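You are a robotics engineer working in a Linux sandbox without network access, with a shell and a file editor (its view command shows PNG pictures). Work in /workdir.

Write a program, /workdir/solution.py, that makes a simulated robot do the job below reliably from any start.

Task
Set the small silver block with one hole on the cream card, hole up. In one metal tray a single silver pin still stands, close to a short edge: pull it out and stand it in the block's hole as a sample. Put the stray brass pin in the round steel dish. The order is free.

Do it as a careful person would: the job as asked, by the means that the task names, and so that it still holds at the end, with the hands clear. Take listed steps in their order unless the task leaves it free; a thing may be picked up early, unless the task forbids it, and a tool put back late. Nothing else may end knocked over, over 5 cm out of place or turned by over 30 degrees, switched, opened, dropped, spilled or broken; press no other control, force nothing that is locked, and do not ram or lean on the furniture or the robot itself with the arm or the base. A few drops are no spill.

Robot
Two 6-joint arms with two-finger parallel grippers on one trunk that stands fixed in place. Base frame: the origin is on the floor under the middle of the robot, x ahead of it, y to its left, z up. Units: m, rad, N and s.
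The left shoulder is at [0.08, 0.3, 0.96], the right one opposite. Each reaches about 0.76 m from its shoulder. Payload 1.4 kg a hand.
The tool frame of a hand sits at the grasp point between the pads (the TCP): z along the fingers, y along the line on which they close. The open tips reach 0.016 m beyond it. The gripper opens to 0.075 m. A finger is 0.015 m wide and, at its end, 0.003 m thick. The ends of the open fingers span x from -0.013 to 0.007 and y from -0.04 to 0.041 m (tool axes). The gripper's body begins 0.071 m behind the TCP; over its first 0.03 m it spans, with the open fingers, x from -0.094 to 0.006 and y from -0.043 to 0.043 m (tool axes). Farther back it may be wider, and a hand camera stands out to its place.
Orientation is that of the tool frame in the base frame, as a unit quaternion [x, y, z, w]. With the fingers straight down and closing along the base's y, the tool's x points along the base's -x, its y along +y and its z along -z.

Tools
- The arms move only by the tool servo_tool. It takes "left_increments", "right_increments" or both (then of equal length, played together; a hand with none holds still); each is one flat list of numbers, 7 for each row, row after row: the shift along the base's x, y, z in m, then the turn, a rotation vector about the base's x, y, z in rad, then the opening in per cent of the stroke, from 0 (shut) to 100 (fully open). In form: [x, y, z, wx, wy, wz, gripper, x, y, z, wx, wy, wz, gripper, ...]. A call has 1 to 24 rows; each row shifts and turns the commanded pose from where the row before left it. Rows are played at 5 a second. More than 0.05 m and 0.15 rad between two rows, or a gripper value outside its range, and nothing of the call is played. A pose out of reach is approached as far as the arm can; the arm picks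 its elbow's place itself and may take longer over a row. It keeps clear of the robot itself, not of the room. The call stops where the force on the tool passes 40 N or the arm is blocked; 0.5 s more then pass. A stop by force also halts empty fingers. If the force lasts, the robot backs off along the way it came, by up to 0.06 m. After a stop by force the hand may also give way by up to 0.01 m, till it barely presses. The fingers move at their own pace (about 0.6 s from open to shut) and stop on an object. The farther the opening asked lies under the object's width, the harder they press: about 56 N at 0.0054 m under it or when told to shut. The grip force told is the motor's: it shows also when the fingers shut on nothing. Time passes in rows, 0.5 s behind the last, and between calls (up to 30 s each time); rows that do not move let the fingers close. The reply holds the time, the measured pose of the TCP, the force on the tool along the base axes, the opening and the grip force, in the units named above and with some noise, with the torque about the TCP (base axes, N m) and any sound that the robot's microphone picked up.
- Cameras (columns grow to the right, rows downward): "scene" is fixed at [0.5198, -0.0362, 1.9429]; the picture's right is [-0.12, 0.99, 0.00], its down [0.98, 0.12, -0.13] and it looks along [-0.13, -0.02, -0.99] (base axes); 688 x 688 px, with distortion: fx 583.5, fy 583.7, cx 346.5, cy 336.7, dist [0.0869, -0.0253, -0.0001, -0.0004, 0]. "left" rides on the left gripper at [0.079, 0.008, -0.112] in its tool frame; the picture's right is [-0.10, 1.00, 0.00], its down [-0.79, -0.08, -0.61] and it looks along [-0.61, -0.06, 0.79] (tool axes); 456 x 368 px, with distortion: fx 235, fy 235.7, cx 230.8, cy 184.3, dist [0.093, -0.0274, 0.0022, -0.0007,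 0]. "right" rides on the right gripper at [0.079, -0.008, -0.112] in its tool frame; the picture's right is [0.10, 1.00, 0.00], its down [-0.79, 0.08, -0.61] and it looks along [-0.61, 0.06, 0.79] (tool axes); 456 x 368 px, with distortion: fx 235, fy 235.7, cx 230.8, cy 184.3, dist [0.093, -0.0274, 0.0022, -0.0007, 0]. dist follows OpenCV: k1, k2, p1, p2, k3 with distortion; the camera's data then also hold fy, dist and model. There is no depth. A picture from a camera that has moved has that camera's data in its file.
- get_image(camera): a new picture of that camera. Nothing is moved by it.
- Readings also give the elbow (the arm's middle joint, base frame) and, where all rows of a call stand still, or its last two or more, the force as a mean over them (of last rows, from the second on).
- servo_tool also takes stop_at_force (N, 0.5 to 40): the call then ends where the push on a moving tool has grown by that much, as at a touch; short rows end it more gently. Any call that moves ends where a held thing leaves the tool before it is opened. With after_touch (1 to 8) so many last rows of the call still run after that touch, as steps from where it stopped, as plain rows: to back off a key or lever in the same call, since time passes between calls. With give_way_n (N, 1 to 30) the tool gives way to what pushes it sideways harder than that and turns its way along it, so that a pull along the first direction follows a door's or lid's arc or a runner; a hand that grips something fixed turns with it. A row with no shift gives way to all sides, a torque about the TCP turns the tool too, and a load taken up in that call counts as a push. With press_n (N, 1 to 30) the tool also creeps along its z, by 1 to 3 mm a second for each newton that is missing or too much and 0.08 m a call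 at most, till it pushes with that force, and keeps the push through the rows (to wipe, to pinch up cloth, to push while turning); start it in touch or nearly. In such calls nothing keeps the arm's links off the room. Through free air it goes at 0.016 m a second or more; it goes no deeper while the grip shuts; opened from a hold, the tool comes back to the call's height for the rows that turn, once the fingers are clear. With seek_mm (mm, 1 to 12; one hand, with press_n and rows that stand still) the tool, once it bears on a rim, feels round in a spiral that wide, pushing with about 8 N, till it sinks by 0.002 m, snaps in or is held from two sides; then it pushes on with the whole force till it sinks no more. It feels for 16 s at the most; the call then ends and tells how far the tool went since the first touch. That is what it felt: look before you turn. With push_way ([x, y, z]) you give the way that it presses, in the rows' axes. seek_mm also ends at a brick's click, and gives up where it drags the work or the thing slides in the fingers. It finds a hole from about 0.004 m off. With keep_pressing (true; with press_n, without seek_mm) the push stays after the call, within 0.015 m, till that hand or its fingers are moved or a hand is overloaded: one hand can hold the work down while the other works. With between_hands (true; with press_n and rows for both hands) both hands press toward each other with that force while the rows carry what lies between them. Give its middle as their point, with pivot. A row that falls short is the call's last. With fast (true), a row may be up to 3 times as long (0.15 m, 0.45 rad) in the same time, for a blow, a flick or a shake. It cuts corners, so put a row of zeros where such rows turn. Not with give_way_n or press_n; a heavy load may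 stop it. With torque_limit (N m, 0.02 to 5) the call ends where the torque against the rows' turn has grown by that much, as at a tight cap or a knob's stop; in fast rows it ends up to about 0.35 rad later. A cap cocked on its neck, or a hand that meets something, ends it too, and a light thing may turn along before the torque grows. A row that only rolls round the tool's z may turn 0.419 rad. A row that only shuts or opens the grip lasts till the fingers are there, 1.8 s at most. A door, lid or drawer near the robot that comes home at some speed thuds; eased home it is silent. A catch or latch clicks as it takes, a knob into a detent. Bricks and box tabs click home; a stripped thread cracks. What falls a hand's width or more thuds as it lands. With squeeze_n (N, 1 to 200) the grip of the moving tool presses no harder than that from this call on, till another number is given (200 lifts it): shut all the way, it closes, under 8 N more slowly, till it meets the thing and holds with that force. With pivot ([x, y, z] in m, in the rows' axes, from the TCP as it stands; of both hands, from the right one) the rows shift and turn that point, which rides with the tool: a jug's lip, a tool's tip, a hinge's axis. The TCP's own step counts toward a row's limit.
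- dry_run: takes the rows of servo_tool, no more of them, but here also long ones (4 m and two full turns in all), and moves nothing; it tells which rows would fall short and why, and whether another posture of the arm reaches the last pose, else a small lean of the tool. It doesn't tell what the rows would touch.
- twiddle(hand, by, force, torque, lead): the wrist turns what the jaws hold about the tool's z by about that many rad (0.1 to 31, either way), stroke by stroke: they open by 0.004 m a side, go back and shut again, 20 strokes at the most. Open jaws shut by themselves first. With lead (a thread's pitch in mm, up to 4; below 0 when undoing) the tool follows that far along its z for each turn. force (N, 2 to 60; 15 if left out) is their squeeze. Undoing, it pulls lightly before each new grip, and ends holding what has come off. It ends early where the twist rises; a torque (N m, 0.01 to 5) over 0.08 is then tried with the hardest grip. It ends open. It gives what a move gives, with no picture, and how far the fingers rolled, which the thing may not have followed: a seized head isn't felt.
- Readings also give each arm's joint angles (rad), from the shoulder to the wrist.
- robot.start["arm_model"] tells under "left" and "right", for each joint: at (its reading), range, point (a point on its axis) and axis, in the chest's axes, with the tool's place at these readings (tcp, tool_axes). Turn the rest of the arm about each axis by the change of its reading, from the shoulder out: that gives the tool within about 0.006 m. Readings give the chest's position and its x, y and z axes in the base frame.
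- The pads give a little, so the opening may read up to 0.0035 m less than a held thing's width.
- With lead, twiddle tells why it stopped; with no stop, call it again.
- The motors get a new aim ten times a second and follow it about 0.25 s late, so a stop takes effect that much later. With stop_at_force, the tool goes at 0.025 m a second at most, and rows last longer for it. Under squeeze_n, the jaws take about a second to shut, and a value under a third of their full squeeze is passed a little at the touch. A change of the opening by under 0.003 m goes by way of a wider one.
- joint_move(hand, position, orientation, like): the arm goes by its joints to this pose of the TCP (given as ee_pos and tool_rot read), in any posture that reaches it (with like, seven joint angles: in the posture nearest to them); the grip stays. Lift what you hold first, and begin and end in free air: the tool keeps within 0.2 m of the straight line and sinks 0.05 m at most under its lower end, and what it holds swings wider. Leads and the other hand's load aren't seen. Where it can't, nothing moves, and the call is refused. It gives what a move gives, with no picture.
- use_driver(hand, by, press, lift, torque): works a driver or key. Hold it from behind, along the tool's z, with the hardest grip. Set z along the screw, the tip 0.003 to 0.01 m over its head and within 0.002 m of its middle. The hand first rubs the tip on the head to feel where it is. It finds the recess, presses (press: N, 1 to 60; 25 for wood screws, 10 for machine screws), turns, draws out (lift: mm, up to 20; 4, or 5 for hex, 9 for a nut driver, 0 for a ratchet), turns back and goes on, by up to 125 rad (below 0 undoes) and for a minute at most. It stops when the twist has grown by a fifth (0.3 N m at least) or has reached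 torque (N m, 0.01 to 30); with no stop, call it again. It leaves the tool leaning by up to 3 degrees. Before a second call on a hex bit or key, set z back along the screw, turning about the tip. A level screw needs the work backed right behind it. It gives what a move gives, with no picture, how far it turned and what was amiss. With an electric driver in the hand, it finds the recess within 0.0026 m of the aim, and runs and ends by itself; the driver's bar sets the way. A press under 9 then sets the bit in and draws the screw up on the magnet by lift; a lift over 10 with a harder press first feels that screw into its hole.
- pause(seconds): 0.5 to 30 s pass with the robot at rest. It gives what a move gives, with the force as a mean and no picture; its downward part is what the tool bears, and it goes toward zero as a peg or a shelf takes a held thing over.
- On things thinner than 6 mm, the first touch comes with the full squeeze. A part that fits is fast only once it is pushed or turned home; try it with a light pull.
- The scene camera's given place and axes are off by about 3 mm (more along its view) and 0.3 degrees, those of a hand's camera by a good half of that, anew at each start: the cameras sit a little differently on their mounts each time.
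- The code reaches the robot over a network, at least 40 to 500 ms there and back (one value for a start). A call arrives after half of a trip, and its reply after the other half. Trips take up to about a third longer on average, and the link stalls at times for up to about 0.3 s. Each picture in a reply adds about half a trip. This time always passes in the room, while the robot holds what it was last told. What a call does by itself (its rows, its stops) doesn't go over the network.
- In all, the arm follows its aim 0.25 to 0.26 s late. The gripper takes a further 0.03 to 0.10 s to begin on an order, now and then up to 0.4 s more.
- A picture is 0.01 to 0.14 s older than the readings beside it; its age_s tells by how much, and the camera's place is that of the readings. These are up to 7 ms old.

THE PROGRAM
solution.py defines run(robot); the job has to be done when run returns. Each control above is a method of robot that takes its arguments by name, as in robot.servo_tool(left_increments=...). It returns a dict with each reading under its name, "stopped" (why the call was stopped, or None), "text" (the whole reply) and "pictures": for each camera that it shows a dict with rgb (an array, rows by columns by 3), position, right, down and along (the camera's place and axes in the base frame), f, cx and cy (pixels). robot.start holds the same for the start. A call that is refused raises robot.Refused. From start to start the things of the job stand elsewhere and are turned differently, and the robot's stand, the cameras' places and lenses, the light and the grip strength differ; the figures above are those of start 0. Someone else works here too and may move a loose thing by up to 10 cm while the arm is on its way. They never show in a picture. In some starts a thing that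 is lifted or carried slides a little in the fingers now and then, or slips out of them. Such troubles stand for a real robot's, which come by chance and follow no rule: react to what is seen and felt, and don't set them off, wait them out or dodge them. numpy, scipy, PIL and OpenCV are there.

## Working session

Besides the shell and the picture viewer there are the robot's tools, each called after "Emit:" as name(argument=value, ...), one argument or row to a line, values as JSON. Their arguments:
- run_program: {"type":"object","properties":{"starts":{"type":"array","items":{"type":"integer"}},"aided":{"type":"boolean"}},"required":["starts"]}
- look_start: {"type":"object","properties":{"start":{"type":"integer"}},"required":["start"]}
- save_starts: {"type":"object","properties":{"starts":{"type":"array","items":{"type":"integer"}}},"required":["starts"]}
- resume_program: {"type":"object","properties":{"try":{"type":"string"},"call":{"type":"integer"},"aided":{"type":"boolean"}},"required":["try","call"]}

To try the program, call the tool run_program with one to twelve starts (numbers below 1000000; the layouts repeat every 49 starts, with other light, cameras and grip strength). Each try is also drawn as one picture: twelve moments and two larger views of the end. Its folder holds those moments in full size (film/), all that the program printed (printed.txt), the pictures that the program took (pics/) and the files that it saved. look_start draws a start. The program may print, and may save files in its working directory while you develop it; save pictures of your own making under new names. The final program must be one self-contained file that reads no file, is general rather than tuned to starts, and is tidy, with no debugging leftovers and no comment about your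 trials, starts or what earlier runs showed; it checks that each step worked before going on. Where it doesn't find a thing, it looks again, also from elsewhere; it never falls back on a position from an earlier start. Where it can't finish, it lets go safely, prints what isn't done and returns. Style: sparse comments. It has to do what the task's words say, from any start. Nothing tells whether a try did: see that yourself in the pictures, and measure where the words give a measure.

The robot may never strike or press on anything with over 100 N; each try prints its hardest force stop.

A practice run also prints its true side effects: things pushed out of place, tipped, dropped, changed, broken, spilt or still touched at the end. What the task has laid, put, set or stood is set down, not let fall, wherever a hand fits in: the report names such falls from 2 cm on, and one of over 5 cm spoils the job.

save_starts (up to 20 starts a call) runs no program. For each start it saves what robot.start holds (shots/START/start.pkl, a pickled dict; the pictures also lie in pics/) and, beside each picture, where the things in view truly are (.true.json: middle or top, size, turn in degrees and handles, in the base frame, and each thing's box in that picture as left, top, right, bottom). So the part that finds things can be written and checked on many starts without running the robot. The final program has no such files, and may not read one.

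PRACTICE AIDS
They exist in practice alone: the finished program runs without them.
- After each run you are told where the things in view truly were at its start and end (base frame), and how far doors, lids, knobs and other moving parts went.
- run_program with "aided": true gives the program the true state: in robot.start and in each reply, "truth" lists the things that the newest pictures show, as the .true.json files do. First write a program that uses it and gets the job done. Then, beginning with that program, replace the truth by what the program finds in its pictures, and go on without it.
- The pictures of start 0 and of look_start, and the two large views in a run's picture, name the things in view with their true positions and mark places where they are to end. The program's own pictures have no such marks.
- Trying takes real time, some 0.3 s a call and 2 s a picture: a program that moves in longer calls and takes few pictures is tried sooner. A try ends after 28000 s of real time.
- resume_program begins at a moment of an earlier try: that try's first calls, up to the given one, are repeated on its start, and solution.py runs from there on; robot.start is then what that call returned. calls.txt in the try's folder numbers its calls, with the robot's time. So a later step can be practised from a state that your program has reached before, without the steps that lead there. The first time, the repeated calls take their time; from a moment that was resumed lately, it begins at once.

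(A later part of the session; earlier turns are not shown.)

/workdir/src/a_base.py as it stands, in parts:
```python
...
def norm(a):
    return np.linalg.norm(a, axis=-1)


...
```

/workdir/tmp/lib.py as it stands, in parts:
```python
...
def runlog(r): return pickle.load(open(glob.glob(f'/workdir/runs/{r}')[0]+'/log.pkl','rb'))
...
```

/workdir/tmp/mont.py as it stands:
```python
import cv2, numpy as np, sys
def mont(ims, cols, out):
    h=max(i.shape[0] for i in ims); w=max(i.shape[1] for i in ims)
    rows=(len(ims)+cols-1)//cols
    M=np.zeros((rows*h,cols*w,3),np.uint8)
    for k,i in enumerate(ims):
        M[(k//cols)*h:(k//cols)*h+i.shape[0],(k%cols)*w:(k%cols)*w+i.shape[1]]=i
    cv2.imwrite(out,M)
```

```bash
cd /workdir && cat src/d_arm.py src/z_shim.py
```

```text
# ---------------------------------------------------------------- the arms

class Chain:
    """Kinematics of one arm, from the model that the robot gives."""

    def __init__(self, start, hand):
        model, chest = start["arm_model"][hand], np.array(start["chest position"])
        self.used = [i for i, axis in enumerate(model["axis"]) if np.any(axis)]
        self.home = np.array(model["at"])[self.used]
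        self.limits = np.array(model["range"])[self.used]
        self.points = np.array(model["point"])[self.used] + chest
        axes = np.array(model["axis"])[self.used]
        self.axes = axes / norm(axes)[:, None]
        self.tcp = np.array(model["tcp"]) + chest
        self.R = Rotation.from_matrix(np.array(model["tool_axes"]).T).as_matrix()
        upper, fore = np.diff(self.points[1:4], axis=0)
        self.straight = self.home[2] - np.arccos(upper @ fore / norm(upper) / norm(fore))

    def forward(self, q):
        R, shift, axes, points = np.eye(3), np.zeros(3), np.empty((6, 3)), np.empty((6, 3))
        for i, (axis, point, angle) in enumerate(zip(self.axes, self.points, q - self.home)):
            axes[i], points[i] = R @ axis, R @ point + shift
            R = R @ rot(axis * angle)
            shift = points[i] - R @ point
        return R @ self.tcp + shift, R @ self.R, axes, points

    def pose(self, q):
        return self.forward(q)[:2]

    def inverse(self, p, R, q):
        q = np.array(q, float)
        for _ in range(20):
            p0, R0, axes, points = self.forward(q)
            error = np.r_[p - p0, rotvec(R @ R0.T)]
            if np.abs(error).max() < 1e-5:
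                return q
            J = np.vstack([np.cross(axes, p0 - points).T, axes.T])
            change = np.linalg.solve(J.T @ J + 1e-7 * np.eye(6), J.T @ error)
            q += change * min(1.0, 0.5 / np.abs(change).max())
            q[2] = max(q[2], self.straight + 0.04)
        return None

    def confine(self, q):
        low = np.maximum(self.limits[:, 0], [-9, -9, self.straight + 0.1, -9, -9, -9])
        return np.clip(q, low + 0.01, self.limits[:, 1] - 0.01)

    def allows(self, q, margin=0.02, bend=0.15):
        return (q is not None and q[2] > self.straight + bend
                and np.all((q > self.limits[:, 0] + margin) & (q < self.limits[:, 1] - margin)))


class Arm:
    """One arm. Its poses are true ones: readings corrected by what its camera has seen."""

    # Expected size of the errors in the joints' zeros, the arm's foot and the camera's axes.
    SPREAD = np.r_[np.array([0.7, 0.7, 0.7, 3, 2.5, 2.5]) * DEG, 0.01, 0.006, 0.01, [0.2 * DEG] * 3]

    STIFFNESS = np.array([80.0, 80.0, 80.0, 10.0, 10.0, 10.0])
    SIDEWAYS = np.array([1, 0, 0, 0, 1, 1])
    WIGGLE = np.outer([1.4, -1.2, 1.0, -0.8, 0.6, -0.4, 0.2, 0.0], [0.006, 0.012, -0.014, 0.008, 0.006, 0.006])

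    def __init__(self, robot, hand):
        self.robot, self.hand, self.reply = robot, hand, robot.start
        self.chain = Chain(robot.start, hand)
        self.side = np.sign(self.chain.points[0][1])
        self.goal = self.aim = self.chain.home
        self.lead, self.load = np.zeros(6), 0.0
        self.grip, self.held = 100.0, None
        view = View(robot.start["pictures"][hand])
        self.mount_R = self.chain.R.T @ view.R
        self.mount_told = self.chain.R.T @ (view.p - self.chain.tcp)
        self.mount = self.mount_told.copy()
        self.errors, self.drift = np.zeros(12), np.zeros(3)
        self.sightings = []
        self.brightest = None

    def read(self, name):
        return np.array(self.reply[f"{self.hand}_{name}"], float)

    def joints_at(self, p, R):
        coarse = self.read("joint angles")[self.chain.used]
        fine = self.chain.inverse(p, R, coarse)
        return coarse if fine is None else fine

    def joints(self):
        return self.joints_at(self.read("ee_pos"), Rotation.from_quat(self.read("tool_rot")).as_matrix())

    def pose(self, q=None):
        p, R = self.chain.pose((self.joints() if q is None else q) + self.errors[:6])
        return p + self.errors[6:9] + self.drift, R

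    def solve(self, p, R, **margins):
        q = self.chain.inverse(p - self.errors[6:9] - self.drift, R, self.goal)
        q = None if q is None else q - self.errors[:6]
        return q if self.chain.allows(q, **margins) else None

    def bearing(self, place):
        away = place - self.chain.points[0]
        return np.arctan2(away[1], away[0])

    def look(self):
        view = View(self.robot.get_image(camera=self.hand)["pictures"][self.hand])
        R = view.R @ self.mount_R.T
        view.joints = self.joints_at(view.p - R @ self.mount_told, R)
        if self.read("opening") > STROKE - 0.001:
            self.brightest = view.shade if self.brightest is None else np.maximum(self.brightest, view.shade)
        p, R = self.tool_of(self.posed(view))
        for side in (-1, 1):
            sections = p + (FINGER + [0, self.read("opening") / 2, 0]) * [1, side, 1] @ R.T
            for pair in zip(sections, sections[1:]):
                view = view.without(pair)
        return view

    def posed(self, view):
        p, R = self.pose(view.joints)
        view.p, view.R = p + R @ self.mount, R @ rot(self.errors[9:]) @ self.mount_R
        return view

    def tool_of(self, view):
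        R = view.R @ (rot(self.errors[9:]) @ self.mount_R).T
        return view.p - R @ self.mount, R

    def point(self, local, view=None):
        """Where a point of the tool is now, or was in a view."""
        p, R = self.tool_of(view) if view else self.pose()
        return p + R @ local

    def calibrate(self, view):
        """Fits the arm's errors to all views whose true pose is known, this one included."""
        self.sightings = [s for s in self.sightings if np.abs(s[0] - view.joints).max() > 0.05][-7:]
        self.sightings.append((view.joints, view.p, view.R))
        self.drift = np.zeros(3)

        def misfit(x):
            self.errors, rows = x * self.SPREAD, [x]
            for q, seen_p, seen_R in self.sightings:
                p, R = self.pose(q)
                rows.append(rotvec(seen_R @ (R @ rot(self.errors[9:]) @ self.mount_R).T) / (0.15 * DEG))
                rows.append((seen_p - p - R @ self.mount) / 0.0008)
            return np.concatenate(rows)

        self.drift = 0.0008 * misfit(least_squares(misfit, self.errors / self.SPREAD, max_nfev=4).x)[-3:]

    def seat_camera(self, view):
        """Finds the camera's true place on the hand from where it sees the open fingertips."""
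        own = copy.copy(view)
        own.p, own.R = self.mount_told, self.mount_R
        tips = [find_fingertip(self.brightest, uv) for uv in own.project(FINGERTIPS)]
        if any(tip is None for tip in tips):
            return False

        def misfit(x):
            own.p = self.mount_told + 0.002 * x
            return np.r_[(own.project(FINGERTIPS) - tips).ravel() / 0.3, x]

        self.mount = self.mount_told + 0.002 * least_squares(misfit, np.zeros(3)).x
        return True

    def play(self, path):
        """Goes through these postures, with the command leading by what friction and load take away."""
        before, aims = self.aim - self.goal, []
        for share, q in zip(np.linspace(0, 1, len(path) + 1)[1:], path):
            p, R, axes, points = self.chain.forward(q)
            lead = self.lead + self.load * np.cross(axes, p + R @ PINCH - points)[:, 2] / self.STIFFNESS
            aims.append(self.chain.confine(q + before + min(2 * share, 1) * (lead - before)))
        for first in range(0, len(aims), 24):
            rows, (p, R) = [], self.chain.pose(self.aim)
            for q in aims[first:first + 24]:
                next_p, next_R = self.chain.pose(q)
                rows += [*(next_p - p), *rotvec(next_R @ R.T), self.grip]
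                p, R = next_p, next_R
            self.reply = self.robot.servo_tool(**{f"{self.hand}_increments": [float(x) for x in rows]})
            self.aim = q
            if self.reply["stopped"] or "out of reach" in self.reply["text"]:
                note("STOPPED", self.reply["text"])
                self.goal = self.aim = self.joints()
                self.load = 0.0
                self.check_hold()
                raise Trouble(f"the {self.hand} arm was stopped")
        self.goal = path[-1]
        self.check_hold()

    def check_hold(self):
        if self.held and self.width() < self.held - 0.003:
            self.held, self.load = None, 0.0
            raise Trouble(f"the {self.hand} hand has lost its hold")

    def line(self, p, R, step):
        """Postures along the straight way to a pose, or along the joints' way where that is barred."""
        goal = self.solve(p, R)
        if goal is None:
            raise Trouble("a place is out of reach")
        p0, R0 = self.pose(self.goal)
        turn = rotvec(R @ R0.T)
        count = int(max(norm(p - p0) / step, norm(turn) / 0.1, np.abs(goal - self.goal).max() / 0.13)) + 1
        parts = np.arange(1, count + 1) / count
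        path = [self.solve(p0 + s * (p - p0), rot(s * turn) @ R0) for s in parts]
        if any(q is None for q in path):
            return list(np.linspace(self.goal, goal, 3 * count // 2 + 2)[1:])
        return path

    def move(self, p, R, step=0.025, wiggle=0.0):
        """Goes to a pose; a fading wiggle at the end frees the joints from their friction."""
        path = self.line(p, R, step)
        self.play(path + list(path[-1] + wiggle * self.WIGGLE) if wiggle else path)

    def lag(self):
        return self.pose(self.aim)[0] - self.pose()[0]

    def settle(self, p, R, tolerance=0.001, tries=4):
        for _ in range(tries):
            self.move(p, R, 0.006, wiggle=1.0)
            note("   settle", (p - self.pose()[0]) * 1e3)
            if np.all(np.abs(p - self.pose()[0]) < [tolerance, tolerance, 0.003]):
                break
            self.lead = np.clip(self.lead + 0.6 * (self.goal - self.joints()), -0.03, 0.03)

    def descend(self, p, R, stride=0.0025):
        """Creeps down to a pose; tells whether the tool came to bear on something before that."""
        goal, now = self.pose(self.goal)[0], self.pose()[0]
        while now[2] > p[2] + 0.0005:
            goal = goal + np.clip((p - now) * [0.5, 0.5, 1], [-0.0005, -0.0005, -stride], [0.0005, 0.0005, -0.001])
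            self.move(goal, R, 0.0015)
            before, now = now, self.pose()[0]
            note("   sink", (now - p) * 1e3, self.lag() * 1e3)
            if self.lag()[2] < -0.006 and now[2] > before[2] - 0.0006:
                self.lead = self.lead * self.SIDEWAYS
                self.move(at_height(p, now[2] - 0.001), R)
                return True
        return False

    def bear(self, load):
        self.load = load
        self.play([self.goal] * 12)

    def jaws(self, width):
        self.grip, self.held = float(np.clip(100 * width / STROKE, 0, 100)), None
        self.play([self.goal] * 2)

    def take(self, width):
        self.jaws(0.0)
        note("width", self.width() * 1e3)
        if not width - 0.0035 < self.width() < width + 0.003:
            raise Trouble(f"the {self.hand} hand has missed its grip")
        self.held = self.width()

    def set_down(self, p, R):
        """Lowers what the hand holds till it rests; p is where the tool is expected to be by then."""
        self.move(p + UP * 0.004, R, 0.003)
        self.bear(0.0)
        if not self.descend(p - UP * 0.015, R):
            raise Trouble("the ground was not felt")

    def width(self):
        return float(self.read("opening"))

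    def lean(self, places, yaws, least, point=PINCH):
        """The least tilt at which a point of the tool gets to all these places, if there is one."""
        for tilt in np.arange(least, 62 * DEG, 2 * DEG):
            axes = [tool_axes(yaw, tilt) for yaw in np.broadcast_to(yaws, len(places))]
            if all(self.solve(p - R @ point, R, margin=0.07, bend=0.4) is not None for p, R in zip(places, axes)):
                return tilt
        return None

    def hover(self, place, tilt):
        """Brings the empty hand to a place in free air, or as near to it as the arm reaches."""
        yaw = self.bearing(place)
        for short in np.arange(0, 0.4, 0.02):
            p = place - short * heading(yaw)
            found = self.lean([p], yaw, tilt, np.zeros(3))
            if found is not None and found < 50 * DEG:
                return self.move(p, tool_axes(yaw, found))
        raise Trouble("a place is out of reach")

    def withdraw(self):
        """Draws the hand up and back till it is clear of all things, leaning it where the arm needs that."""
        p, R = self.pose()
        path = []
        for rise in np.arange(0.004, CLEAR - p[2], 0.005):
            place = p + way_out(R) * rise
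            outward = np.cross(heading(self.bearing(place)), UP)
            postures = (self.solve(place, rot(outward * angle) @ R) for angle in np.arange(0, 0.6, 0.015))
            path += islice((q for q in postures if q is not None), 1)
        self.lead = self.lead * self.SIDEWAYS
        if len(path) > 1:
            self.play(path)

    def park(self, swing=60 * DEG):
        self.withdraw()
        p = at_height(self.chain.points[0] + 0.27 * heading(self.side * swing), 1.03)
        if norm(p - self.pose()[0]) > 0.03:
            self.move(p, tool_axes(self.side * swing, 15 * DEG))


def way_out(R):
    """Up and back along the fingers, by one unit of height."""
    return (UP - R[:, 2]) / (1 - R[2, 2])


def find_fingertip(shade, near):
    """The point of a dark finger that rises from below in the picture."""
    zoom, size = 4, np.array([30, 32])
    corner = np.round(near).astype(int) - [15, 14]
    patch = np.exp(shade[corner[1]:corner[1] + size[1], corner[0]:corner[0] + size[0]])
    patch = cv2.resize(patch, None, fx=zoom, fy=zoom, interpolation=cv2.INTER_CUBIC)
    dark, light = np.percentile(patch[-6 * zoom:], 15), np.percentile(patch[:12 * zoom], 30)
    labels, count = ndimage.label(patch < (dark + light) / 2)
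    if light < 1.4 * dark or not labels[-1].any():
        return None
    rows, columns = np.nonzero(labels == np.argmax(np.bincount(labels[-1])[1:]) + 1)
    if rows.min() == 0:
        return None
    tip = np.array([columns[rows < rows.min() + 3 * zoom].mean(), rows.min()])
    return corner + (tip + 0.5) / zoom - 0.5




import pickle as _pickle, time as _time
_LOG = []
_REPLAY = None
class _Rec:
    def __init__(s, r):
        s._r = r; s.start = r.start; s.Refused = r.Refused; s._old = []
        if _REPLAY:
            s.start, old = _pickle.load(open(f'/workdir/runs/{_REPLAY[0]}/log.pkl', 'rb')); s._old = old[:_REPLAY[1]]
    def __getattr__(s, n):
        def g(**kw):
            if len(_LOG) < len(s._old):
                m, k, r = s._old[len(_LOG)]; assert m == n and set(k) == set(kw), (len(_LOG), m, n, k.keys(), kw.keys())
            else: r = getattr(s._r, n)(**kw)
            _LOG.append((n, kw, r)); return r
        return g
def note(*a):
    print(f"[{len(_LOG)}]", *[np.round(x, 4 if np.abs(x).max() < 1.2 else 2) if isinstance(x, (np.ndarray, float, np.floating)) and np.size(x) else x for x in a], file=_notes, flush=True)
_VIEWS = {}
def note_view(name, v):
    _VIEWS[f"{name}@{len(_LOG)}"] = (len(_LOG), v.p, v.R, v.free > 0)
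def note_truth(*names):
    for r in _LOG[::-1]:
        if r[0] == 'get_image':
            note('      truth', [(t['name'], t['centre'], t['tilt'], t['yaw']) for t in r[2].get('truth', []) if t['name'] in names]) if 'truth' in r[2] else 0
            return
_run = run
def run(robot):
    global _notes
    _notes = open('notes.txt', 'w')
    np.set_printoptions(precision=4, suppress=True, linewidth=200)
    rec = _Rec(robot); t0 = _time.time()
    try: _run(rec)
    finally:
        note('real time', _time.time() - t0, 'cpu', _time.process_time())
        _pickle.dump((rec.start, _LOG), open('log.pkl', 'wb')); _pickle.dump(_VIEWS, open('views2.pkl', 'wb')); _notes.close()
```

```bash
cd /workdir && cat src/e_job.py
```

```text
# ---------------------------------------------------------------- room for the hand

def finger_points(width):
    edges = np.concatenate([np.linspace(a, b, 5, endpoint=False) for a, b in zip(FINGER[:2], FINGER[1:3])])
    one = edges.reshape(-1, 3) + [0, width / 2, 0]
    return np.concatenate([one, one * [1, -1, 1]])


def gap_to_wall(dish, points):
    depth = (DISH_RIM - points[..., 2]) / (DISH_RIM - DISH_FLOOR)
    inner = np.interp(depth, [0, 1], [DISH_RADIUS - 0.0015, DISH_FLOOR_RADIUS])
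    return np.maximum(inner - norm(dish.local(points)), points[..., 2] - DISH_RIM)


def berth(arm, dish, others, endwise, tilts):
    """The best way to lay a held pin into the dish: its merit, the fingertips' place and the tool's axes."""
    grid = np.mgrid[-0.024:0.025:0.003, -0.024:0.025:0.003, 0:0.016:0.003].reshape(3, -1).T
    grid = grid[norm(grid[:, :2]) < 0.025]
    tips, found = at_height(dish.place, DISH_FLOOR + 0.001) + grid, []
    fingers = finger_points((PIN_LENGTH if endwise else 2 * PIN_RADIUS) + 0.005) - TIP
    for yaw in arm.bearing(dish.place) + np.arange(-80, 81, 8) * DEG:
        tilt = arm.lean([at_height(dish.place, OVER_DISH)], yaw, tilts[0], TIP)
        if tilt is None or tilt > tilts[1]:
            continue
        R = tool_axes(yaw, tilt)
        hand = tips[:, None] + fingers @ R.T
        pin = tips[:, None] + Thing(UP * 0.002, yaw + endwise * np.pi / 2).world(PIN_AXIS)
        wall = np.minimum(gap_to_wall(dish, hand).min(1), gap_to_wall(dish, pin).min(1) - 0.002)
        room = np.full(len(tips), 0.007)
        for other in others:
            room = np.minimum(room, gap_to_pin(other, at_height(pin, other.place[2])).min(1) - PIN_RADIUS)
            room = np.minimum(room, gap_to_pin(other, hand).min(1))
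        merit = (room + 3 * np.minimum(wall - 0.004, 0) + np.minimum(wall - 0.007, 0) - 0.5 * grid[:, 2]
                 - 0.05 * norm(grid[:, :2]) - 0.002 * tilt - 0.001 * abs(yaw - arm.bearing(dish.place)))
        for i in np.argsort(-merit)[:15]:
            if arm.solve(at_height(tips[i], OVER_DISH) - R @ TIP, R, margin=0.05, bend=0.33) is not None:
                found.append((merit[i], tips[i], R))
                break
    return max(found, key=lambda way: way[0], default=None)


def first(things):
    return next(filter(None, things), None)


def sideways(shift, R):
    return R[:, 1] * (R[:, 1] @ shift)


def around(thing, half):
    return thing.place, half


def rests_on(block, card):
    return np.all(np.abs(card.local(block.box(BLOCK_SIZE))) < CARD_SIZE / 2 + 0.001)


# ---------------------------------------------------------------- the job

class Job:
    def __init__(self, robot):
        self.robot = robot
        self.left, self.right = self.arms = Arm(robot, "left"), Arm(robot, "right")
        self.tray = self.block = self.card = self.dish = self.brass = self.scene = None
        self.pin_stands = self.brass_in_dish = False
        self.sights, self.missed = {}, []
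        self.refuge = self.silver_foot = None

    def overhead(self):
        self.scene = View(self.robot.get_image(camera="scene")["pictures"]["scene"])
        note_view("scene", self.scene)
        return self.scene

    def overheads(self):
        """Views from above, with the arms out of the way in one place after another."""
        for swing in (60, 78, 42):
            for arm in self.arms:
                arm.park(swing * DEG)
            yield self.overhead()

    def glances(self):
        """Views of the bench with the areas to search in them: from above, then from the hands."""
        bench = self.tray.place - [0.045, 0.05, 0.0], [0.235, 0.55]
        yield self.scene, bench
        for view in self.overheads():
            yield view, bench
        for arm in self.arms:
            self.study_tray(arm)
            for ahead, aside in ((0.0, 0.03), (0.08, 0.2), (-0.08, 0.2), (0.0, 0.36)):
                spot = self.tray.place + [ahead, aside * arm.side, 0.0]
                arm.hover(spot + UP * 0.09, 16 * DEG)
                yield arm.look(), (spot, 0.15)
            arm.park()

    def beside_tray(self, view):
        return view.without(self.tray.box(TRAY_SIZE))

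    def survey(self):
        """Finds all things anew."""
        tray = first(find_tray(view, ([0.55, 0.0], [0.3, 0.45])) for view in self.overheads())
        if tray is None:
            raise Trouble("the tray is not to be seen")
        if self.tray and norm(tray.box(TRAY_SIZE) - self.tray.box(TRAY_SIZE)).max() > 0.004:
            self.sights = {}
            for arm in self.arms:
                arm.sightings = []
        self.tray, self.block, self.card, self.dish, self.brass = tray, None, None, None, None
        for view, area in self.glances():
            beside = self.beside_tray(view)
            self.block = self.block or (find_block if self.pin_stands else find_empty_block)(beside, area)
            self.card = self.card or find_card(beside, area)
            self.dish = self.dish or find_dish(beside, area)
            self.brass = self.brass or self.spot_brass(view, area)
            if self.brass and self.dish:
                self.brass_in_dish = norm(self.dish.local(self.brass.place)) < DISH_FLOOR_RADIUS
            note("survey", self.tray, self.block, self.card, self.dish, self.brass)
            if self.block and self.card and (self.brass_in_dish or self.brass and self.dish):
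                break
        for arm in self.arms:
            arm.park()

    def confirm(self, name, expected, seen, slack):
        """How far from its expected place a hand sees a thing. One that it misses is first looked for anew."""
        note("confirm", name, seen and (seen.place - expected.place) * 1e3)
        if seen and norm(seen.place - expected.place) < slack and abs(wrap(seen.yaw - expected.yaw, np.pi)) < 0.2:
            return seen.place - expected.place
        if any(norm(place - expected.place) < 0.003 for place in self.missed):
            return np.zeros(3)
        self.missed.append(expected.place)
        raise Trouble(f"the {name} is not where it was")

    def ground(self, points, margin=0.0):
        """The height of the tray or the bench under these points."""
        return np.where((np.abs(self.tray.local(points)) < TRAY_SIZE / 2 + margin).all(-1), TRAY_TOP, BENCH)

    def spot_brass(self, view, area):
        pin = find_brass(view, area, TRAY_TOP + PIN_RADIUS)
        if pin and self.ground(pin.place) == TRAY_TOP:
            return pin
        return find_brass(view, area, BENCH + PIN_RADIUS)

    def fits(self, arm, p, R, width, floor):
        """Whether the hand is clear of the tray, the dish and the bench, working on a surface this high."""
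        camera = p + R @ arm.mount - UP * 0.018 + at_height(ring(0.02, 6), 0.0)
        points = np.concatenate([p + finger_points(width) @ R.T, camera])
        top = self.ground(points, 0.003)
        if self.dish:
            top = np.where(norm(self.dish.local(points)) < DISH_RADIUS + 0.004, DISH_RIM, top)
        return np.all((points[:, 2] > top + 0.003) | (top <= floor)) and camera[0, 2] > self.ground(camera).max()

    def sight(self, arm):
        """Looks from the hand, and corrects the arm's poses by the tray's holes where they show well."""
        view = arm.look()
        match = match_tray(Plan(view, around(self.tray, 0.15), TRAY_TOP, 0.0006).dark_spots(0.04)[0], self.tray)
        if match:
            holes, spots, sure = match
            fitted = fit_camera(view, self.tray.world(holes), view.project(spots))
            note("sight", len(holes), sure, (fitted.p - view.p) * 1e3)
            slack = (0.008 if sure else 0.004) if arm.sightings else 0.045 * sure
            if len(holes) > 100 and norm(fitted.p - view.p) < slack:
                arm.calibrate(fitted)
                note_view("sight" + arm.hand, fitted)
                return fitted
            if len(holes) > 150 and sure:
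                arm.sightings = []
        if not arm.sightings:
            raise Trouble("the tray is not where it was")
        return view

    def study_tray(self, arm):
        arm.grip, views = 100.0, []
        for offset, tilt in (([-0.03, 0.05 * arm.side, 0.09], 20), ([-0.04, 0.07 * arm.side, 0.06], 25)):
            arm.hover(self.tray.place + offset, tilt * DEG)
            views.append(self.sight(arm))
        arm.seat_camera(views[-1])
        note("seat", (arm.mount - arm.mount_told) * 1e3)
        arm.calibrate(views[-1])
        self.sights[arm.hand] = views
        return views

    def let_go(self, arm):
        """Sets down what the hand still holds where it is safe, and draws the hand back."""
        if arm.held:
            p, R, height = self.refuge
            arm.move(at_height(arm.pose()[0], height), arm.pose()[1], 0.005)
            arm.move(at_height(p, height), R, 0.012)
            arm.set_down(p, R)
        if arm.grip == 0:
            arm.jaws(arm.width() + 0.01)
        arm.withdraw()

    # -------- brass pin

    def brass_grip(self, pin, others):
        """How to take the brass pin so that it can also be laid down well: by its ends or its sides."""
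        arm, found = self.left, []
        tip, bearing = pin.place - UP * 0.0023, arm.bearing(pin.place)
        for endwise, skew in ((True, 0), (False, 0), (False, 20 * DEG), (False, 40 * DEG)):
            off = wrap(pin.yaw + endwise * np.pi / 2 - bearing, np.pi)
            yaw = bearing + off - np.clip(off, -skew, skew)
            least = arm.lean([tip + UP * 0.02], yaw, 16 * DEG, TIP)
            for tilt in [] if least is None else [least] if endwise else np.arange(least, 56 * DEG, 12 * DEG):
                R, width = tool_axes(yaw, tilt), 0.054 if endwise else 0.02 + 0.014 * skew
                way = berth(arm, self.dish, others, endwise, laying_tilts(endwise, tilt))
                if way and self.fits(arm, tip - R @ TIP, R, width, self.ground(tip)):
                    found.append((way[0] - 0.004 * skew - 0.002 * tilt, (endwise, yaw, tilt, width)))
        if not found:
            raise Trouble("the brass pin or the dish is out of reach")
        return best_of(found)

    def pick_lying(self, arm, pin, R, width, held, relook):
        """Takes up a lying pin with the very ends of the fingers."""
        p = pin.place - UP * 0.0022 - R @ TIP
        arm.grip = 100 * width / STROKE
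        arm.move(p + way_out(R) * 0.05, R)
        arm.settle(p + way_out(R) * 0.016, R, 0.003)
        p = p + sideways(self.confirm("pin", pin, relook(self.sight(arm)), 0.009), R)
        arm.settle(p + UP * 0.008, R)
        arm.descend(p - UP * (0.0 if pin.place[2] > TRAY_TOP else 0.007), R)
        arm.take(held)
        self.refuge = arm.pose()[0], R, OVER_DISH - R[2] @ TIP
        arm.move(p + UP * 0.014, R, 0.004)
        arm.move(p + UP * 0.014 + way_out(R) * (self.refuge[2] - p[2] - 0.014), R, 0.008)

    def stow_brass(self):
        arm = self.left
        if not (self.brass and self.dish):
            raise Trouble("the brass pin or the dish is not to be seen")
        pin = self.spot_brass(self.study_tray(arm)[0], around(self.brass, 0.04))
        if pin is None or self.ground(self.brass.place) == BENCH:
            pin = self.brass
        others = pins_in_dish(self.scene, self.dish)
        endwise, yaw, tilt, width = self.brass_grip(pin, others)
        note("grip", endwise, yaw / DEG, tilt / DEG)
        held = PIN_LENGTH if endwise else 2 * PIN_RADIUS
        self.pick_lying(arm, pin, tool_axes(yaw, tilt), width, held,
                        lambda view: self.spot_brass(view, around(pin, 0.05)))

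        _, tip, R = berth(arm, self.dish, others, endwise, laying_tilts(endwise, tilt))
        arm.move(at_height(tip, OVER_DISH) - R @ TIP, R, 0.015)
        view = arm.look()
        note_view("dish", view)
        seen = find_dish(self.beside_tray(view), around(self.dish, 0.08))
        p = tip + sideways(self.confirm("dish", self.dish, seen, 0.016), R) - R @ TIP
        arm.settle(p + UP * 0.022, R, 0.0015)
        arm.descend(p, R, 0.004)
        if arm.pose()[0][2] > p[2] + 0.012:
            raise Trouble("the hand does not get down into the dish")
        arm.jaws(held + 0.003)
        arm.withdraw()
        self.brass_in_dish = True

    # -------- silver pin

    def look_at_block(self):
        arm = self.right
        arm.grip = 100.0
        arm.hover(at_height(self.block.place - 0.02 * heading(arm.bearing(self.block.place)), 0.985), 16 * DEG)
        view = self.beside_tray(arm.look())
        note_view("block", view)
        empty = find_empty_block(view, around(self.block, 0.06))
        note("empty", empty and hole_showing(view, empty.place) * 1e3)
        if self.pin_stands and empty and hole_showing(view, empty.place) > 0.004:
            self.pin_stands = False
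            raise Trouble("the block's hole is empty")
        return view

    def find_silver(self):
        """The foot of the silver pin where it stands."""
        if "left" not in self.sights:
            self.study_tray(self.left)
            self.left.park()
        self.study_tray(self.right)
        if self.silver_foot is not None:
            return self.silver_foot
        hole = find_standing_pin(self.sights["left"] + self.sights["right"], self.tray)
        if hole is None:
            raise Trouble("no pin stands in the tray")
        return hole - UP * (PIN_LENGTH - PIN_PROUD)

    def pull_pin(self, stand):
        """Lifts the standing pin; gives its foot in the tool's axes and the tilt that keeps it upright."""
        arm = self.right
        pinch = stand + UP * (PIN_LENGTH - 0.007)
        tilts = []
        for spare in (0.02, 0.06):
            places = [at_height(stand, TRAY_TOP + 0.05),
                      self.block.place + UP * 0.048 + spare * heading(arm.bearing(self.block.place))]
            tilts.append(arm.lean(places, [arm.bearing(place) for place in places], 28 * DEG))
        if tilts[0] is None:
            raise Trouble("the silver pin or the block is out of reach")
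        tilt = max(tilts[0], min(tilts[1] or 0.0, 38 * DEG))
        note("tilt", tilt / DEG)
        R = tool_axes(arm.bearing(stand), tilt)
        p = pinch - R @ PINCH
        arm.grip = 35.0
        arm.move(p + way_out(R) * 0.03, R)
        self.sight(arm)
        arm.settle(p, R, 0.002)
        for _ in range(3):
            self.sight(arm)
            if np.all(np.abs((p - arm.pose()[0]) @ R) < [0.002, 0.001, 0.002]):
                break
            arm.settle(p, R, 0.0008, tries=2)
        self.sights, self.silver_foot = {}, None
        arm.take(2 * PIN_RADIUS)
        p, R = arm.tool_of(self.sight(arm))
        foot = (stand - p) @ R * [1, 0, 1]
        note("foot", (stand - p) @ R * 1e3)
        self.refuge = p, R, BLOCK_TOP + 0.014 - R[2] @ foot
        arm.move(at_height(p, self.refuge[2]), R, 0.003)
        arm.lead = arm.lead * arm.SIDEWAYS
        return foot, np.arctan2(-R[2, 0], -R[2, 2])

    def land_pin(self, foot, tilt, beyond):
        """Sets the pin's foot on the block, this far beyond the hole; gives the hole and the tool's axes."""
        arm = self.right
        for _ in range(3):
            yaw = arm.bearing(self.block.place)
            R = tool_axes(yaw, tilt)
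            offset = beyond * heading(yaw) - R @ foot
            arm.move(self.block.place + offset + UP * 0.015, R, 0.015, wiggle=1.0)
            self.refuge = self.block.place + offset, R, self.refuge[2]
            view, area = self.beside_tray(arm.look()), around(self.block, 0.14)
            note_view("hover", view)
            block = find_empty_block(view, area) or find_empty_block(self.beside_tray(self.overhead()), area)
            if block is None:
                raise Trouble("the block is not where it was")
            if norm(block.place - self.block.place) < 0.02:
                break
            self.block = block
        hole = block.place
        for height in (0.01, 0.007):
            hole = track_hole(view, hole, arm.point(foot, view), 0.003)
            arm.settle(hole + offset + UP * height, R, tries=3)
            view = arm.look()
        hole = track_hole(view, hole, arm.point(foot, view), 0.003)
        arm.descend(hole + offset - UP * 0.019, R)
        return view.locate(view.project(hole), max(arm.point(foot)[2], BLOCK_TOP - 0.006)), R

    def insert(self, foot, hole, R):
        """Draws the pin's foot back till it covers the hole, and presses lightly; tells whether it sank."""
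        arm, top = self.right, hole[2]
        frame, goal = rot(UP * arm.bearing(hole)), arm.pose(arm.goal)[0]
        for _ in range(24):
            view = arm.look()
            showing = hole_showing(view, hole)
            if showing > 0.0025:
                hole = track_hole(view, hole, arm.point(foot, view), 0.001)
            beyond, aside, above = (arm.point(foot, view) - hole) @ frame
            note(" feel", np.array([beyond, aside, above]) * 1e3, showing * 1e3, arm.lag() @ frame * 1e3)
            if showing < 0.0003 or beyond < -0.004 or above < -0.0015:
                break
            press = 0.001 if above > 0.0006 else np.clip(arm.lag()[2] + 0.0025, 0, 0.001)
            goal = goal - frame @ [0.0015 if showing > 0.0045 else 0.0009, np.clip(0.8 * aside, -0.001, 0.001), press]
            arm.move(goal, R, wiggle=0.6)

        def push(force, depth, wiggle):
            arm.load = -force
            p = arm.pose()[0] - UP * depth
            arm.move(p + sideways(hole - arm.point(foot), R), R, 0.002, wiggle)
            note(" seat", (arm.point(foot) - hole) @ frame * 1e3, arm.lag() @ frame * 1e3)

        for force in (1.0, 1.5, 2.0, 2.0):
            if arm.point(foot)[2] > top - 0.002:
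                push(force, 0.0, 0.3 + 0.4 * force)
        for _ in range(6):
            if top - 0.017 < arm.point(foot)[2] < top - 0.002:
                push(0.5, 0.006, 0.7)
        arm.load = 0.0
        sunk = arm.point(foot)[2] < top - 0.011
        p = arm.pose()[0]
        arm.move(p if sunk else at_height(p, self.refuge[2]), R, 0.004)
        return sunk

    def stand_pin(self):
        arm = self.right
        if not self.block:
            raise Trouble("the block is not to be seen")
        foot, tilt = self.pull_pin(self.find_silver())
        try:
            if not any(self.insert(foot, *self.land_pin(foot, tilt, beyond)) for beyond in (0.007, 0.011, 0.008, 0.012)):
                raise Trouble("the silver pin did not go into the hole")
        except Trouble:
            if arm.held:
                p, R, _ = self.refuge
                arm.descend(p - UP * 0.035, R)
                self.silver_foot = arm.point(foot)
                arm.jaws(0.02)
            raise
        arm.jaws(0.025)
        arm.withdraw()
        self.pin_stands = True
        self.look_at_block()

    # -------- block

    def block_grip(self, block, goal):
        arm, found = self.right, []
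        for quarter in range(4):
            yaw = wrap(block.yaw + quarter * np.pi / 2)
            held = BLOCK_SIZE[1 - quarter % 2]
            square = goal.yaw + quarter * np.pi / 2
            off = wrap(arm.bearing(goal.place) - square, np.pi)
            for end_yaw in (arm.bearing(goal.place) - off, arm.bearing(goal.place)):
                places = [at_height(thing.place, BLOCK_TOP + 0.018) for thing in (block, goal)]
                tilt = arm.lean(places, [yaw, end_yaw], 16 * DEG)
                if tilt is None or abs(yaw - arm.bearing(block.place)) > 80 * DEG:
                    continue
                poses = [(at_height(place, BLOCK_TOP - 0.006) - R @ PINCH, R)
                         for place, R in zip(places, (tool_axes(yaw, tilt), tool_axes(end_yaw, tilt)))]
                for spare in (0.022, 0.012):
                    if all(self.fits(arm, *pose, held + spare, BENCH) for pose in poses):
                        cost = tilt + 8 * held - 20 * spare + 0.12 * abs(wrap(end_yaw - square, np.pi))
                        found.append((-cost, (*poses, held, held + spare)))
        if not found:
            raise Trouble("the block or the card is out of reach")
        return best_of(found)

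    def set_block(self):
        arm = self.right
        if not (self.block and self.card):
            raise Trouble("the block or the card is not to be seen")
        (p, R), (end_p, end_R), held, width = self.block_grip(self.block, self.card)
        note("block grip", held, width, np.arccos(-R[2, 2]) / DEG)
        seen = find_block(self.look_at_block(), around(self.block, 0.06))
        p = p + sideways(self.confirm("block", self.block, seen, 0.014), arm.pose()[1])
        arm.grip = 100 * width / STROKE
        arm.move(p + way_out(R) * 0.055, R)
        arm.settle(p + way_out(R) * 0.03, R, 0.002)
        arm.settle(p, R, 0.002)
        arm.take(held)
        height = p[2] + 0.02 + self.ground(np.linspace(self.block.place, self.card.place), 0.04).max() - BENCH
        self.refuge = p, R, height
        arm.bear(BLOCK_WEIGHT)
        arm.move(at_height(p, height), R, 0.004)
        note("lifted", (arm.pose()[0] - p) * 1e3)
        arm.move(at_height(end_p, height), end_R, 0.012)
        note("carried", (arm.pose()[0] - end_p) * 1e3)
        arm.set_down(end_p, end_R)
        arm.jaws(width)
        arm.withdraw()
        self.block = Thing(at_height(self.card.place, BLOCK_TOP))
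        self.look_at_block()

    def undone(self):
        on_card = self.block and self.card and rests_on(self.block, self.card)
        steps = ((self.brass_in_dish, self.stow_brass, "the brass pin is not in the dish"),
                 (self.pin_stands, self.stand_pin, "the silver pin does not stand in the block"),
                 (on_card, self.set_block, "the block is not on the card"))
        return [(step, words) for done, step, words in steps if not done]


def laying_tilts(endwise, tilt):
    return (10 * DEG, 58 * DEG) if endwise else (tilt - 6 * DEG, tilt + 6 * DEG)


def attempt(job, action):
    """Runs an action; after trouble, frees the hands. Tells whether it went through."""
    try:
        action()
        return True
    except (Trouble, job.robot.Refused) as trouble:
        print(f"Trouble: {trouble}.")
        note("TROUBLE", trouble)
    for arm in job.arms:
        for _ in range(2):
            with suppress(Trouble, job.robot.Refused):
                job.let_go(arm)
                break
    return False


def run(robot):
    job, tries = Job(robot), Counter()
    for arm in job.arms:
        arm.move(at_height(arm.pose()[0], 1.02), tool_axes(0, 14 * DEG))
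    while attempt(job, job.survey) or attempt(job, job.survey):
        step = first(step for step, _ in job.undone() if tries[step] < TRIES)
        if step is None:
            break
        tries[step] += 1
        attempt(job, step)
    for _, words in job.undone():
        print(f"Not done: {words}.")
```

```bash
cd /workdir && cat tmp/ed.py tmp/sum.py tmp/rp.py tmp/lib.py tmp/n.sh; ls runs | tail -30; cat tmp/g1.py
```

```text
def sub(path, old, new, count=1):
    path=P.get(path,path); t=open(path).read(); assert old in t, (path, old[:60]); open(path,'w').write(t.replace(old,new,count))
def between(path, a, b, new):
    path=P.get(path,path); t=open(path).read(); i=t.index(a); j=t.index(b,i) if b else len(t); open(path,'w').write(t[:i]+new+t[j:])
P={k[0]:'/workdir/src/'+k+'.py' for k in ('a_base','b_tray','c_find','d_arm','e_job','z_shim')}
import re,sys,glob
N=r'-?\d+\.\d*(?:e-?\d+)?'
for f in sorted(glob.glob(f'/workdir/runs/{sys.argv[1]}*/notes.txt')):
    out=[];feel=[];seat=[]
    def flush():
        if feel: out.append(f'feel n={len(feel)} from {feel[0][0]:.1f},{feel[0][1]:.1f} to {feel[-1][0]:.1f},{feel[-1][1]:.1f},{feel[-1][2]:.1f} show {feel[-1][3]:.1f} seat '+' '.join(f'{s[2]:.0f}' for s in seat))
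        feel.clear(); seat.clear()
    for l in open(f):
        m=re.match(r'\[(\d+)\] (.*)',l)
        if not m: continue
        t=m[2]; x=[float(a) for a in re.findall(N,t)]
        if t.startswith(' feel'): feel.append(x); continue
        if t.startswith(' seat'): seat.append(x); continue
        flush()
        if re.match('TROUBLE|STOPPED',t): out.append(f'[{m[1]}] '+t[:150])
        elif t.startswith('tilt'): out.append(f'tilt {x[0]:.0f}')
        elif t.startswith('confirm'): out.append(t.split()[1]+(f' {x[0]:.0f},{x[1]:.0f}' if x else ' NONE'))
        elif t.startswith('  pin?'): out.append(f'pin {x[3]:.2f}/{x[2]:.2f}'+('' if '(3), np.int64(1)' in t else ' WRONG'))
        elif t.startswith('empty') and x: out.append(f'empty {x[0]:.1f}')
        elif t.startswith('survey') and 'None' in t: out.append(f'[{m[1]}] survey '+''.join('x' if a=='None' else '.' for a in re.findall('None|Thing',t)))
    print(f.split('/')[3][4:],'; '.join(out))
# offline replay of a run's own solution with hooks
import pickle,sys,io,os
def replay(run,patch=None,src=None,quiet=True):
    d=f'/workdir/runs/{run}'; S,L=pickle.load(open(d+'/log.pkl','rb'))
    G={'__name__':'sol'}; import types; m=types.ModuleType('sol'); sys.modules['sol']=m; G=m.__dict__
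    exec(compile(open(src or d+'/solution.py').read(),'sol','exec'),G)
    class End(BaseException): pass
    class Rb:
        start=S; n=0
        class Refused(Exception): pass
        def __getattr__(s,name):
            def g(**kw):
                if Rb.n>=len(L) or L[Rb.n][0]!=name: raise End
                Rb.n+=1; return L[Rb.n-1][2]
            return g
    G['note']=(lambda *a:None) if quiet else (lambda *a:print(f'[{Rb.n}]',*a)); G['note_view']=lambda *a:None; G['note_truth']=lambda *a:None; G['Rb']=Rb
    if patch: patch(G)
    try: G['_run'](Rb())
    except End: print('ended at',Rb.n)
    return G
import glob,pickle,json,sys,time
sys.path.insert(0,'/workdir/tmp')
from mont import mont
def note(*a):
    if VERBOSE: print(*a)
VERBOSE=False
for _f in sorted(glob.glob('/workdir/src/[a-y]*.py')): exec(compile(open(_f).read(),_f,'exec'))
np.set_printoptions(precision=2,suppress=True,linewidth=200)
def shot(s):
    S=pickle.load(open(f'/workdir/shots/{s}/start.pkl','rb'))
    L=json.load(open(f'/workdir/shots/{s}/pics/000_scene.true.json'))['things']
    T={x['name']:x for x in L}; T['oily']=[x for x in L if x['name']=='oily pin']
    return S,T
def runlog(r): return pickle.load(open(glob.glob(f'/workdir/runs/{r}')[0]+'/log.pkl','rb'))
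def views(r):
    d=glob.glob(f'/workdir/runs/{r}')[0]; S,L=pickle.load(open(d+'/log.pkl','rb')); V={}
    for k,(n,p,R,free) in pickle.load(open(d+'/views2.pkl','rb')).items():
        v=View(L[n-1][2]['pictures'][L[n-1][1]['camera']]); v.p,v.R,v.free=p,R,free.astype(np.float32); v.n=n; v.truth=L[n-1][2].get('truth'); V[k]=v; V[k.split('@')[0]]=v
    return S,V
def u8(x): return np.ascontiguousarray(np.clip(x,0,255).astype(np.uint8)[...,::-1]) if x.ndim==3 else np.dstack([np.clip(x,0,255).astype(np.uint8)]*3)
# n.sh run [grep -v pattern]
python - "$@" <<'P'
import re,sys
t=open(f'/workdir/runs/{sys.argv[1]}/notes.txt').read()
t=t.replace('np.float64','').replace('array','').replace('Thing(place=','(').replace('yaw=','')
a=int(sys.argv[3]) if len(sys.argv)>3 else 0; b=int(sys.argv[4]) if len(sys.argv)>4 else 9999
for l in t.split('\n'):
    m=re.match(r'\[(\d+)\]',l)
    if not m or not a<=int(m[1])<=b or (len(sys.argv)>2 and sys.argv[2] and re.search(sys.argv[2],l)): continue
    d=1 if re.search('settle|align|sink|feel|sight|seat|foot',l) else 3
    l=re.sub(r'-?\d+\.\d*(e-?\d+)?',lambda m:f'{round(float(m[0]),d if abs(float(m[0]))<1.2 else 1):g}',l)
    print(re.sub(r'\s+',' ',l).replace('[ ','[').replace(' ]',']')[:210])
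P
012_start36
012_start39
012_start5
013_start2
013_start5
014_start24
014_start39
014_start5
015_start100
015_start101
015_start102
015_start103
015_start104
015_start105
015_start98
015_start99
016_start100
017_start106
017_start107
017_start108
017_start109
017_start110
017_start111
017_start112
017_start113
017_start114
017_start115
017_start116
017_start117
018_start107
from rp import *
import numpy as np,sys
np.set_printoptions(precision=1,suppress=True,linewidth=200)
def patch(G):
    old=G['fit_camera']; DEG=G['DEG']
    def fc(view,points,uv):
        f=old(view,points,uv)
        if lo<=G['Rb'].n<=hi:
            pic=L[G['Rb'].n-1][2]['pictures']; pic=list(pic.values())[0]; raw=G['View'](pic)
            print(G['Rb'].n,len(points),'rms %.2f'%np.sqrt(np.mean((f.project(points)-uv)**2)),'vs model',(f.p-view.p)*1e3,G['rotvec'](f.R@view.R.T)/DEG,'vs raw',(f.p-raw.p)*1e3,G['rotvec'](f.R@raw.R.T)/DEG,'q',view.joints/DEG,'age',pic.get('age_s'))
        return f
    G['fit_camera']=fc; G['print']=lambda *a:None
run,lo,hi=sys.argv[1],int(sys.argv[2]),int(sys.argv[3])
S,L=pickle.load(open(f'/workdir/runs/{run}/log.pkl','rb'))
replay(run,patch)
```

```bash
cd /workdir && cat > tmp/k1.py <<'E'
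from lib import *
import sys
# how far the tool moves between the last reply and each hand picture
for r in ['017_start107','017_start106','015_start100']:
    S,L=runlog(r); last={'left':S,'right':S}; out=[]
    for i,(n,kw,rep) in enumerate(L,1):
        if n=='get_image' and kw['camera']!='scene':
            h=kw['camera']
            if i<15: print(i,[k for k in rep.keys()][:30])
            if f'{h}_ee_pos' in rep:
                out.append((i,round(float(norm(np.array(rep[f'{h}_ee_pos'])-last[h][f'{h}_ee_pos']))*1e3,1),round(rep['time']-last[h]['time'],2)))
        for h in last:
            if f'{h}_ee_pos' in rep: last[h]=rep
    print(r,out)
E
cd tmp && python k1.py; cd ..; sh tmp/n.sh 017_start114 '' 0 140 | head -90
```

```text
8 ['stopped', 'text', 'taken', 'pictures']
10 ['stopped', 'text', 'taken', 'pictures']
017_start107 []
8 ['stopped', 'text', 'taken', 'pictures']
10 ['stopped', 'text', 'taken', 'pictures']
017_start106 []
7 ['stopped', 'text', 'taken', 'pictures']
9 ['stopped', 'text', 'taken', 'pictures']
13 ['stopped', 'text', 'taken', 'pictures']
015_start100 []
[5] survey (([0.655, 0.021, 0.919]), (0)) (([0.601, -0.365, 0.924]), (1.3)) (([0.574, -0.133, 0.9]), (0.054)) (([0.614, 0.332, 0.935]), (0)) (([0.636, 0.051, 0.922]), (-1.6))
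[8] sight 280 True [-0 3.3 -3.2]
[10] sight 280 True [-0.2 -2.5 -0.7]
[10] seat [2.6 -0.2 -0.8]
[10] lying [0.601 0.325 0.907] -64.8 0.575
[10] lying [0.628 0.336 0.907] -69.6 0.556
[10] grip True 1.9 48
[12] settle [2.5 -0.6 -4.4]
[13] settle [1.7 -0.7 -1.8]
[14] sight 153 False [1.6 2.8 -0.3]
[14] confirm pin [0.377 0.657 0]
[15] settle [0.5 -0.6 -0.3]
[16] sink [-0.7 -0.7 7.8] [2.4 0 -5]
[17] sink [-0.2 0.6 7.5] [2.2 -0.9 -7.2]
[19] width 0
[19] TROUBLE the left hand has missed its grip
[25] survey (([0.655, 0.02, 0.919]), (0)) (([0.601, -0.365, 0.924]), (1.3)) (([0.574 , -0.133, 0.9]), (0.054)) (([0.614, 0.332, 0.935]), (0)) (([0.636, 0.069 , 0.922]), (1.6))
[28] sight 268 True [-1.2 -0.8 0.8]
[30] sight 283 True [-0.1 -2.1 0.1]
[30] seat [2.6 -0.2 -0.8]
[30] lying [0.601 0.325 0.907] -64.9 0.573
[30] lying [0.627 0.336 0.907] -69.5 0.564
[30] grip True 2.3 46
[32] settle [1.5 -1.1 -4.3]
[33] settle [1.6 -1 -2.3]
[34] sight 174 False [1.1 2.4 -0.1]
[34] confirm pin [-0.015 0.203 0]
[35] settle [1.3 -1 1.6]
[36] settle [0.2 -0 0.8]
[37] sink [-0.5 0.1 4.3] [2.3 -0.9 -0.5]
[38] sink [-0.4 -0.5 2.7] [2.5 -0.4 -1.4]
[39] sink [1 -0.5 0.9] [1.2 -0.1 -2.2]
[40] sink [2.9 -1.1 1] [-1.1 0.7 -3.3]
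[41] sink [3.9 -1.6 0.7] [-2.6 1.7 -3.9]
[42] sink [3.7 -1.2 0.6] [-2.9 1.7 -4.9]
[43] sink [3.9 -1.6 0.4] [-3.6 2.6 -5.7]
[44] width 45.2
[44] TROUBLE the left hand has missed its grip
[50] survey (([0.655, 0.02, 0.919]), (0.004)) (([0.601, -0.365, 0.924]), (1.3)) (([0.574, -0.133, 0.9]), (0.054)) (([0.614, 0.332, 0.935]), (0)) (([0.636, 0.069, 0.922]), (1.6))
[53] sight 275 True [-1 -0.1 0.1]
[55] sight 260 True [0.2 -2.3 -1.1]
[55] seat [2.5 -0.2 -0.7]
[55] lying [0.601 0.325 0.907] -65.3 0.58
[55] lying [0.628 0.336 0.907] -69.7 0.558
[55] grip True 2.1 44
[57] settle [2.8 -0.3 -0.2]
[58] sight 188 False [0.6 2.8 0.7]
[58] confirm pin [0.047 0.097 0]
[59] settle [1.2 -1.1 -2.2]
[60] settle [1.3 0.5 -1.8]
[61] settle [0.7 -0.1 -2]
[62] sink [-0.5 0.1 9.8] [2.4 -0.6 -7]
[64] width 0
[64] TROUBLE the left hand has missed its grip
[70] survey (([0.655, 0.02, 0.919]), (0.004)) (([0.601, -0.365, 0.924]), (1.3)) (([0.574, -0.133, 0.9]), (0.053)) (([0.614, 0.332, 0.935]), (0)) (([0.645, 0.069, 0.922]), (-1.6))
[73] sight 271 True [-0.7 -0.5 0.1]
[75] sight 285 True [-0.1 -2.3 -0.1]
[75] seat [2.5 -0.2 -0.7]
[75] lying [0.601 0.325 0.907] -65 0.576
[75] lying [0.627 0.336 0.907] -69.9 0.547
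[75] grip True 3.2 46
[77] settle [2.8 -1.5 -1.3]
[78] sight 186 False [0.7 2.1 -0.1]
[78] confirm pin [-0.051 0.299 0]
[79] settle [2.1 -0.8 -5.3]
[80] settle [1.1 -0.2 1.6]
[81] settle [0.9 -0.8 0]
[82] sink [-1.2 0.3 7.1] [3.1 -0.6 -5.4]
[83] sink [-0.3 -0.7 7.4] [2.7 0.3 -8.1]
[85] width 38.7
[89] confirm dish [-1.9 2.4 0]
[90] settle [3.5 -0.2 5.9]
[91] settle [0.2 -0.1 -1.4]
[92] sink [-0 0.8 22.2] [2.2 -0.4 -0.7]
[93] sink [-0.4 0.2 16.6] [2.7 -0.2 0.9]
[94] sink [-0 0.2 11.3] [2.5 -0.2 2.2]
[95] sink [-0.4 0.3 3.9] [3 -0.4 5.7]
[96] sink [-0.1 0.3 1] [2.9 -0.6 4.7]
[97] sink [0.1 0.4 1] [2.8 -0.8 3.6]
[98] sink [0.4 -0.3 -0.5] [2.4 -0.3 4.1]
[103] survey (([0.655, 0.02, 0.919]), (0.004)) (([0.601, -0.365, 0.924]), (1.3)) (([0.574 , -0.133, 0.9]), (0.054)) (([0.614, 0.335, 0.935]), (0)) (([0.618 , 0.337, 0.903]), (-1.2))
[106] sight 247 True [-1.6 -1.9 3.5]
[108] sight 286 True [-2.1 1.6 -2.1]
[108] seat [-0.2 2.3 0.2]
[108] pin? (np.int64(3), np.int64(1)) [0.054 0.061 0.067 0.113] [0.16 0.161 0.02 0.161]
[108] tilt 48
[110] sight 192 False [1.7 1.3 0]
[111] settle [2.4 -0.8 -2.8]
[112] settle [0.6 -0.6 -1.3]
[113] sight 102 False [1.4 -1.3 0.2]
```

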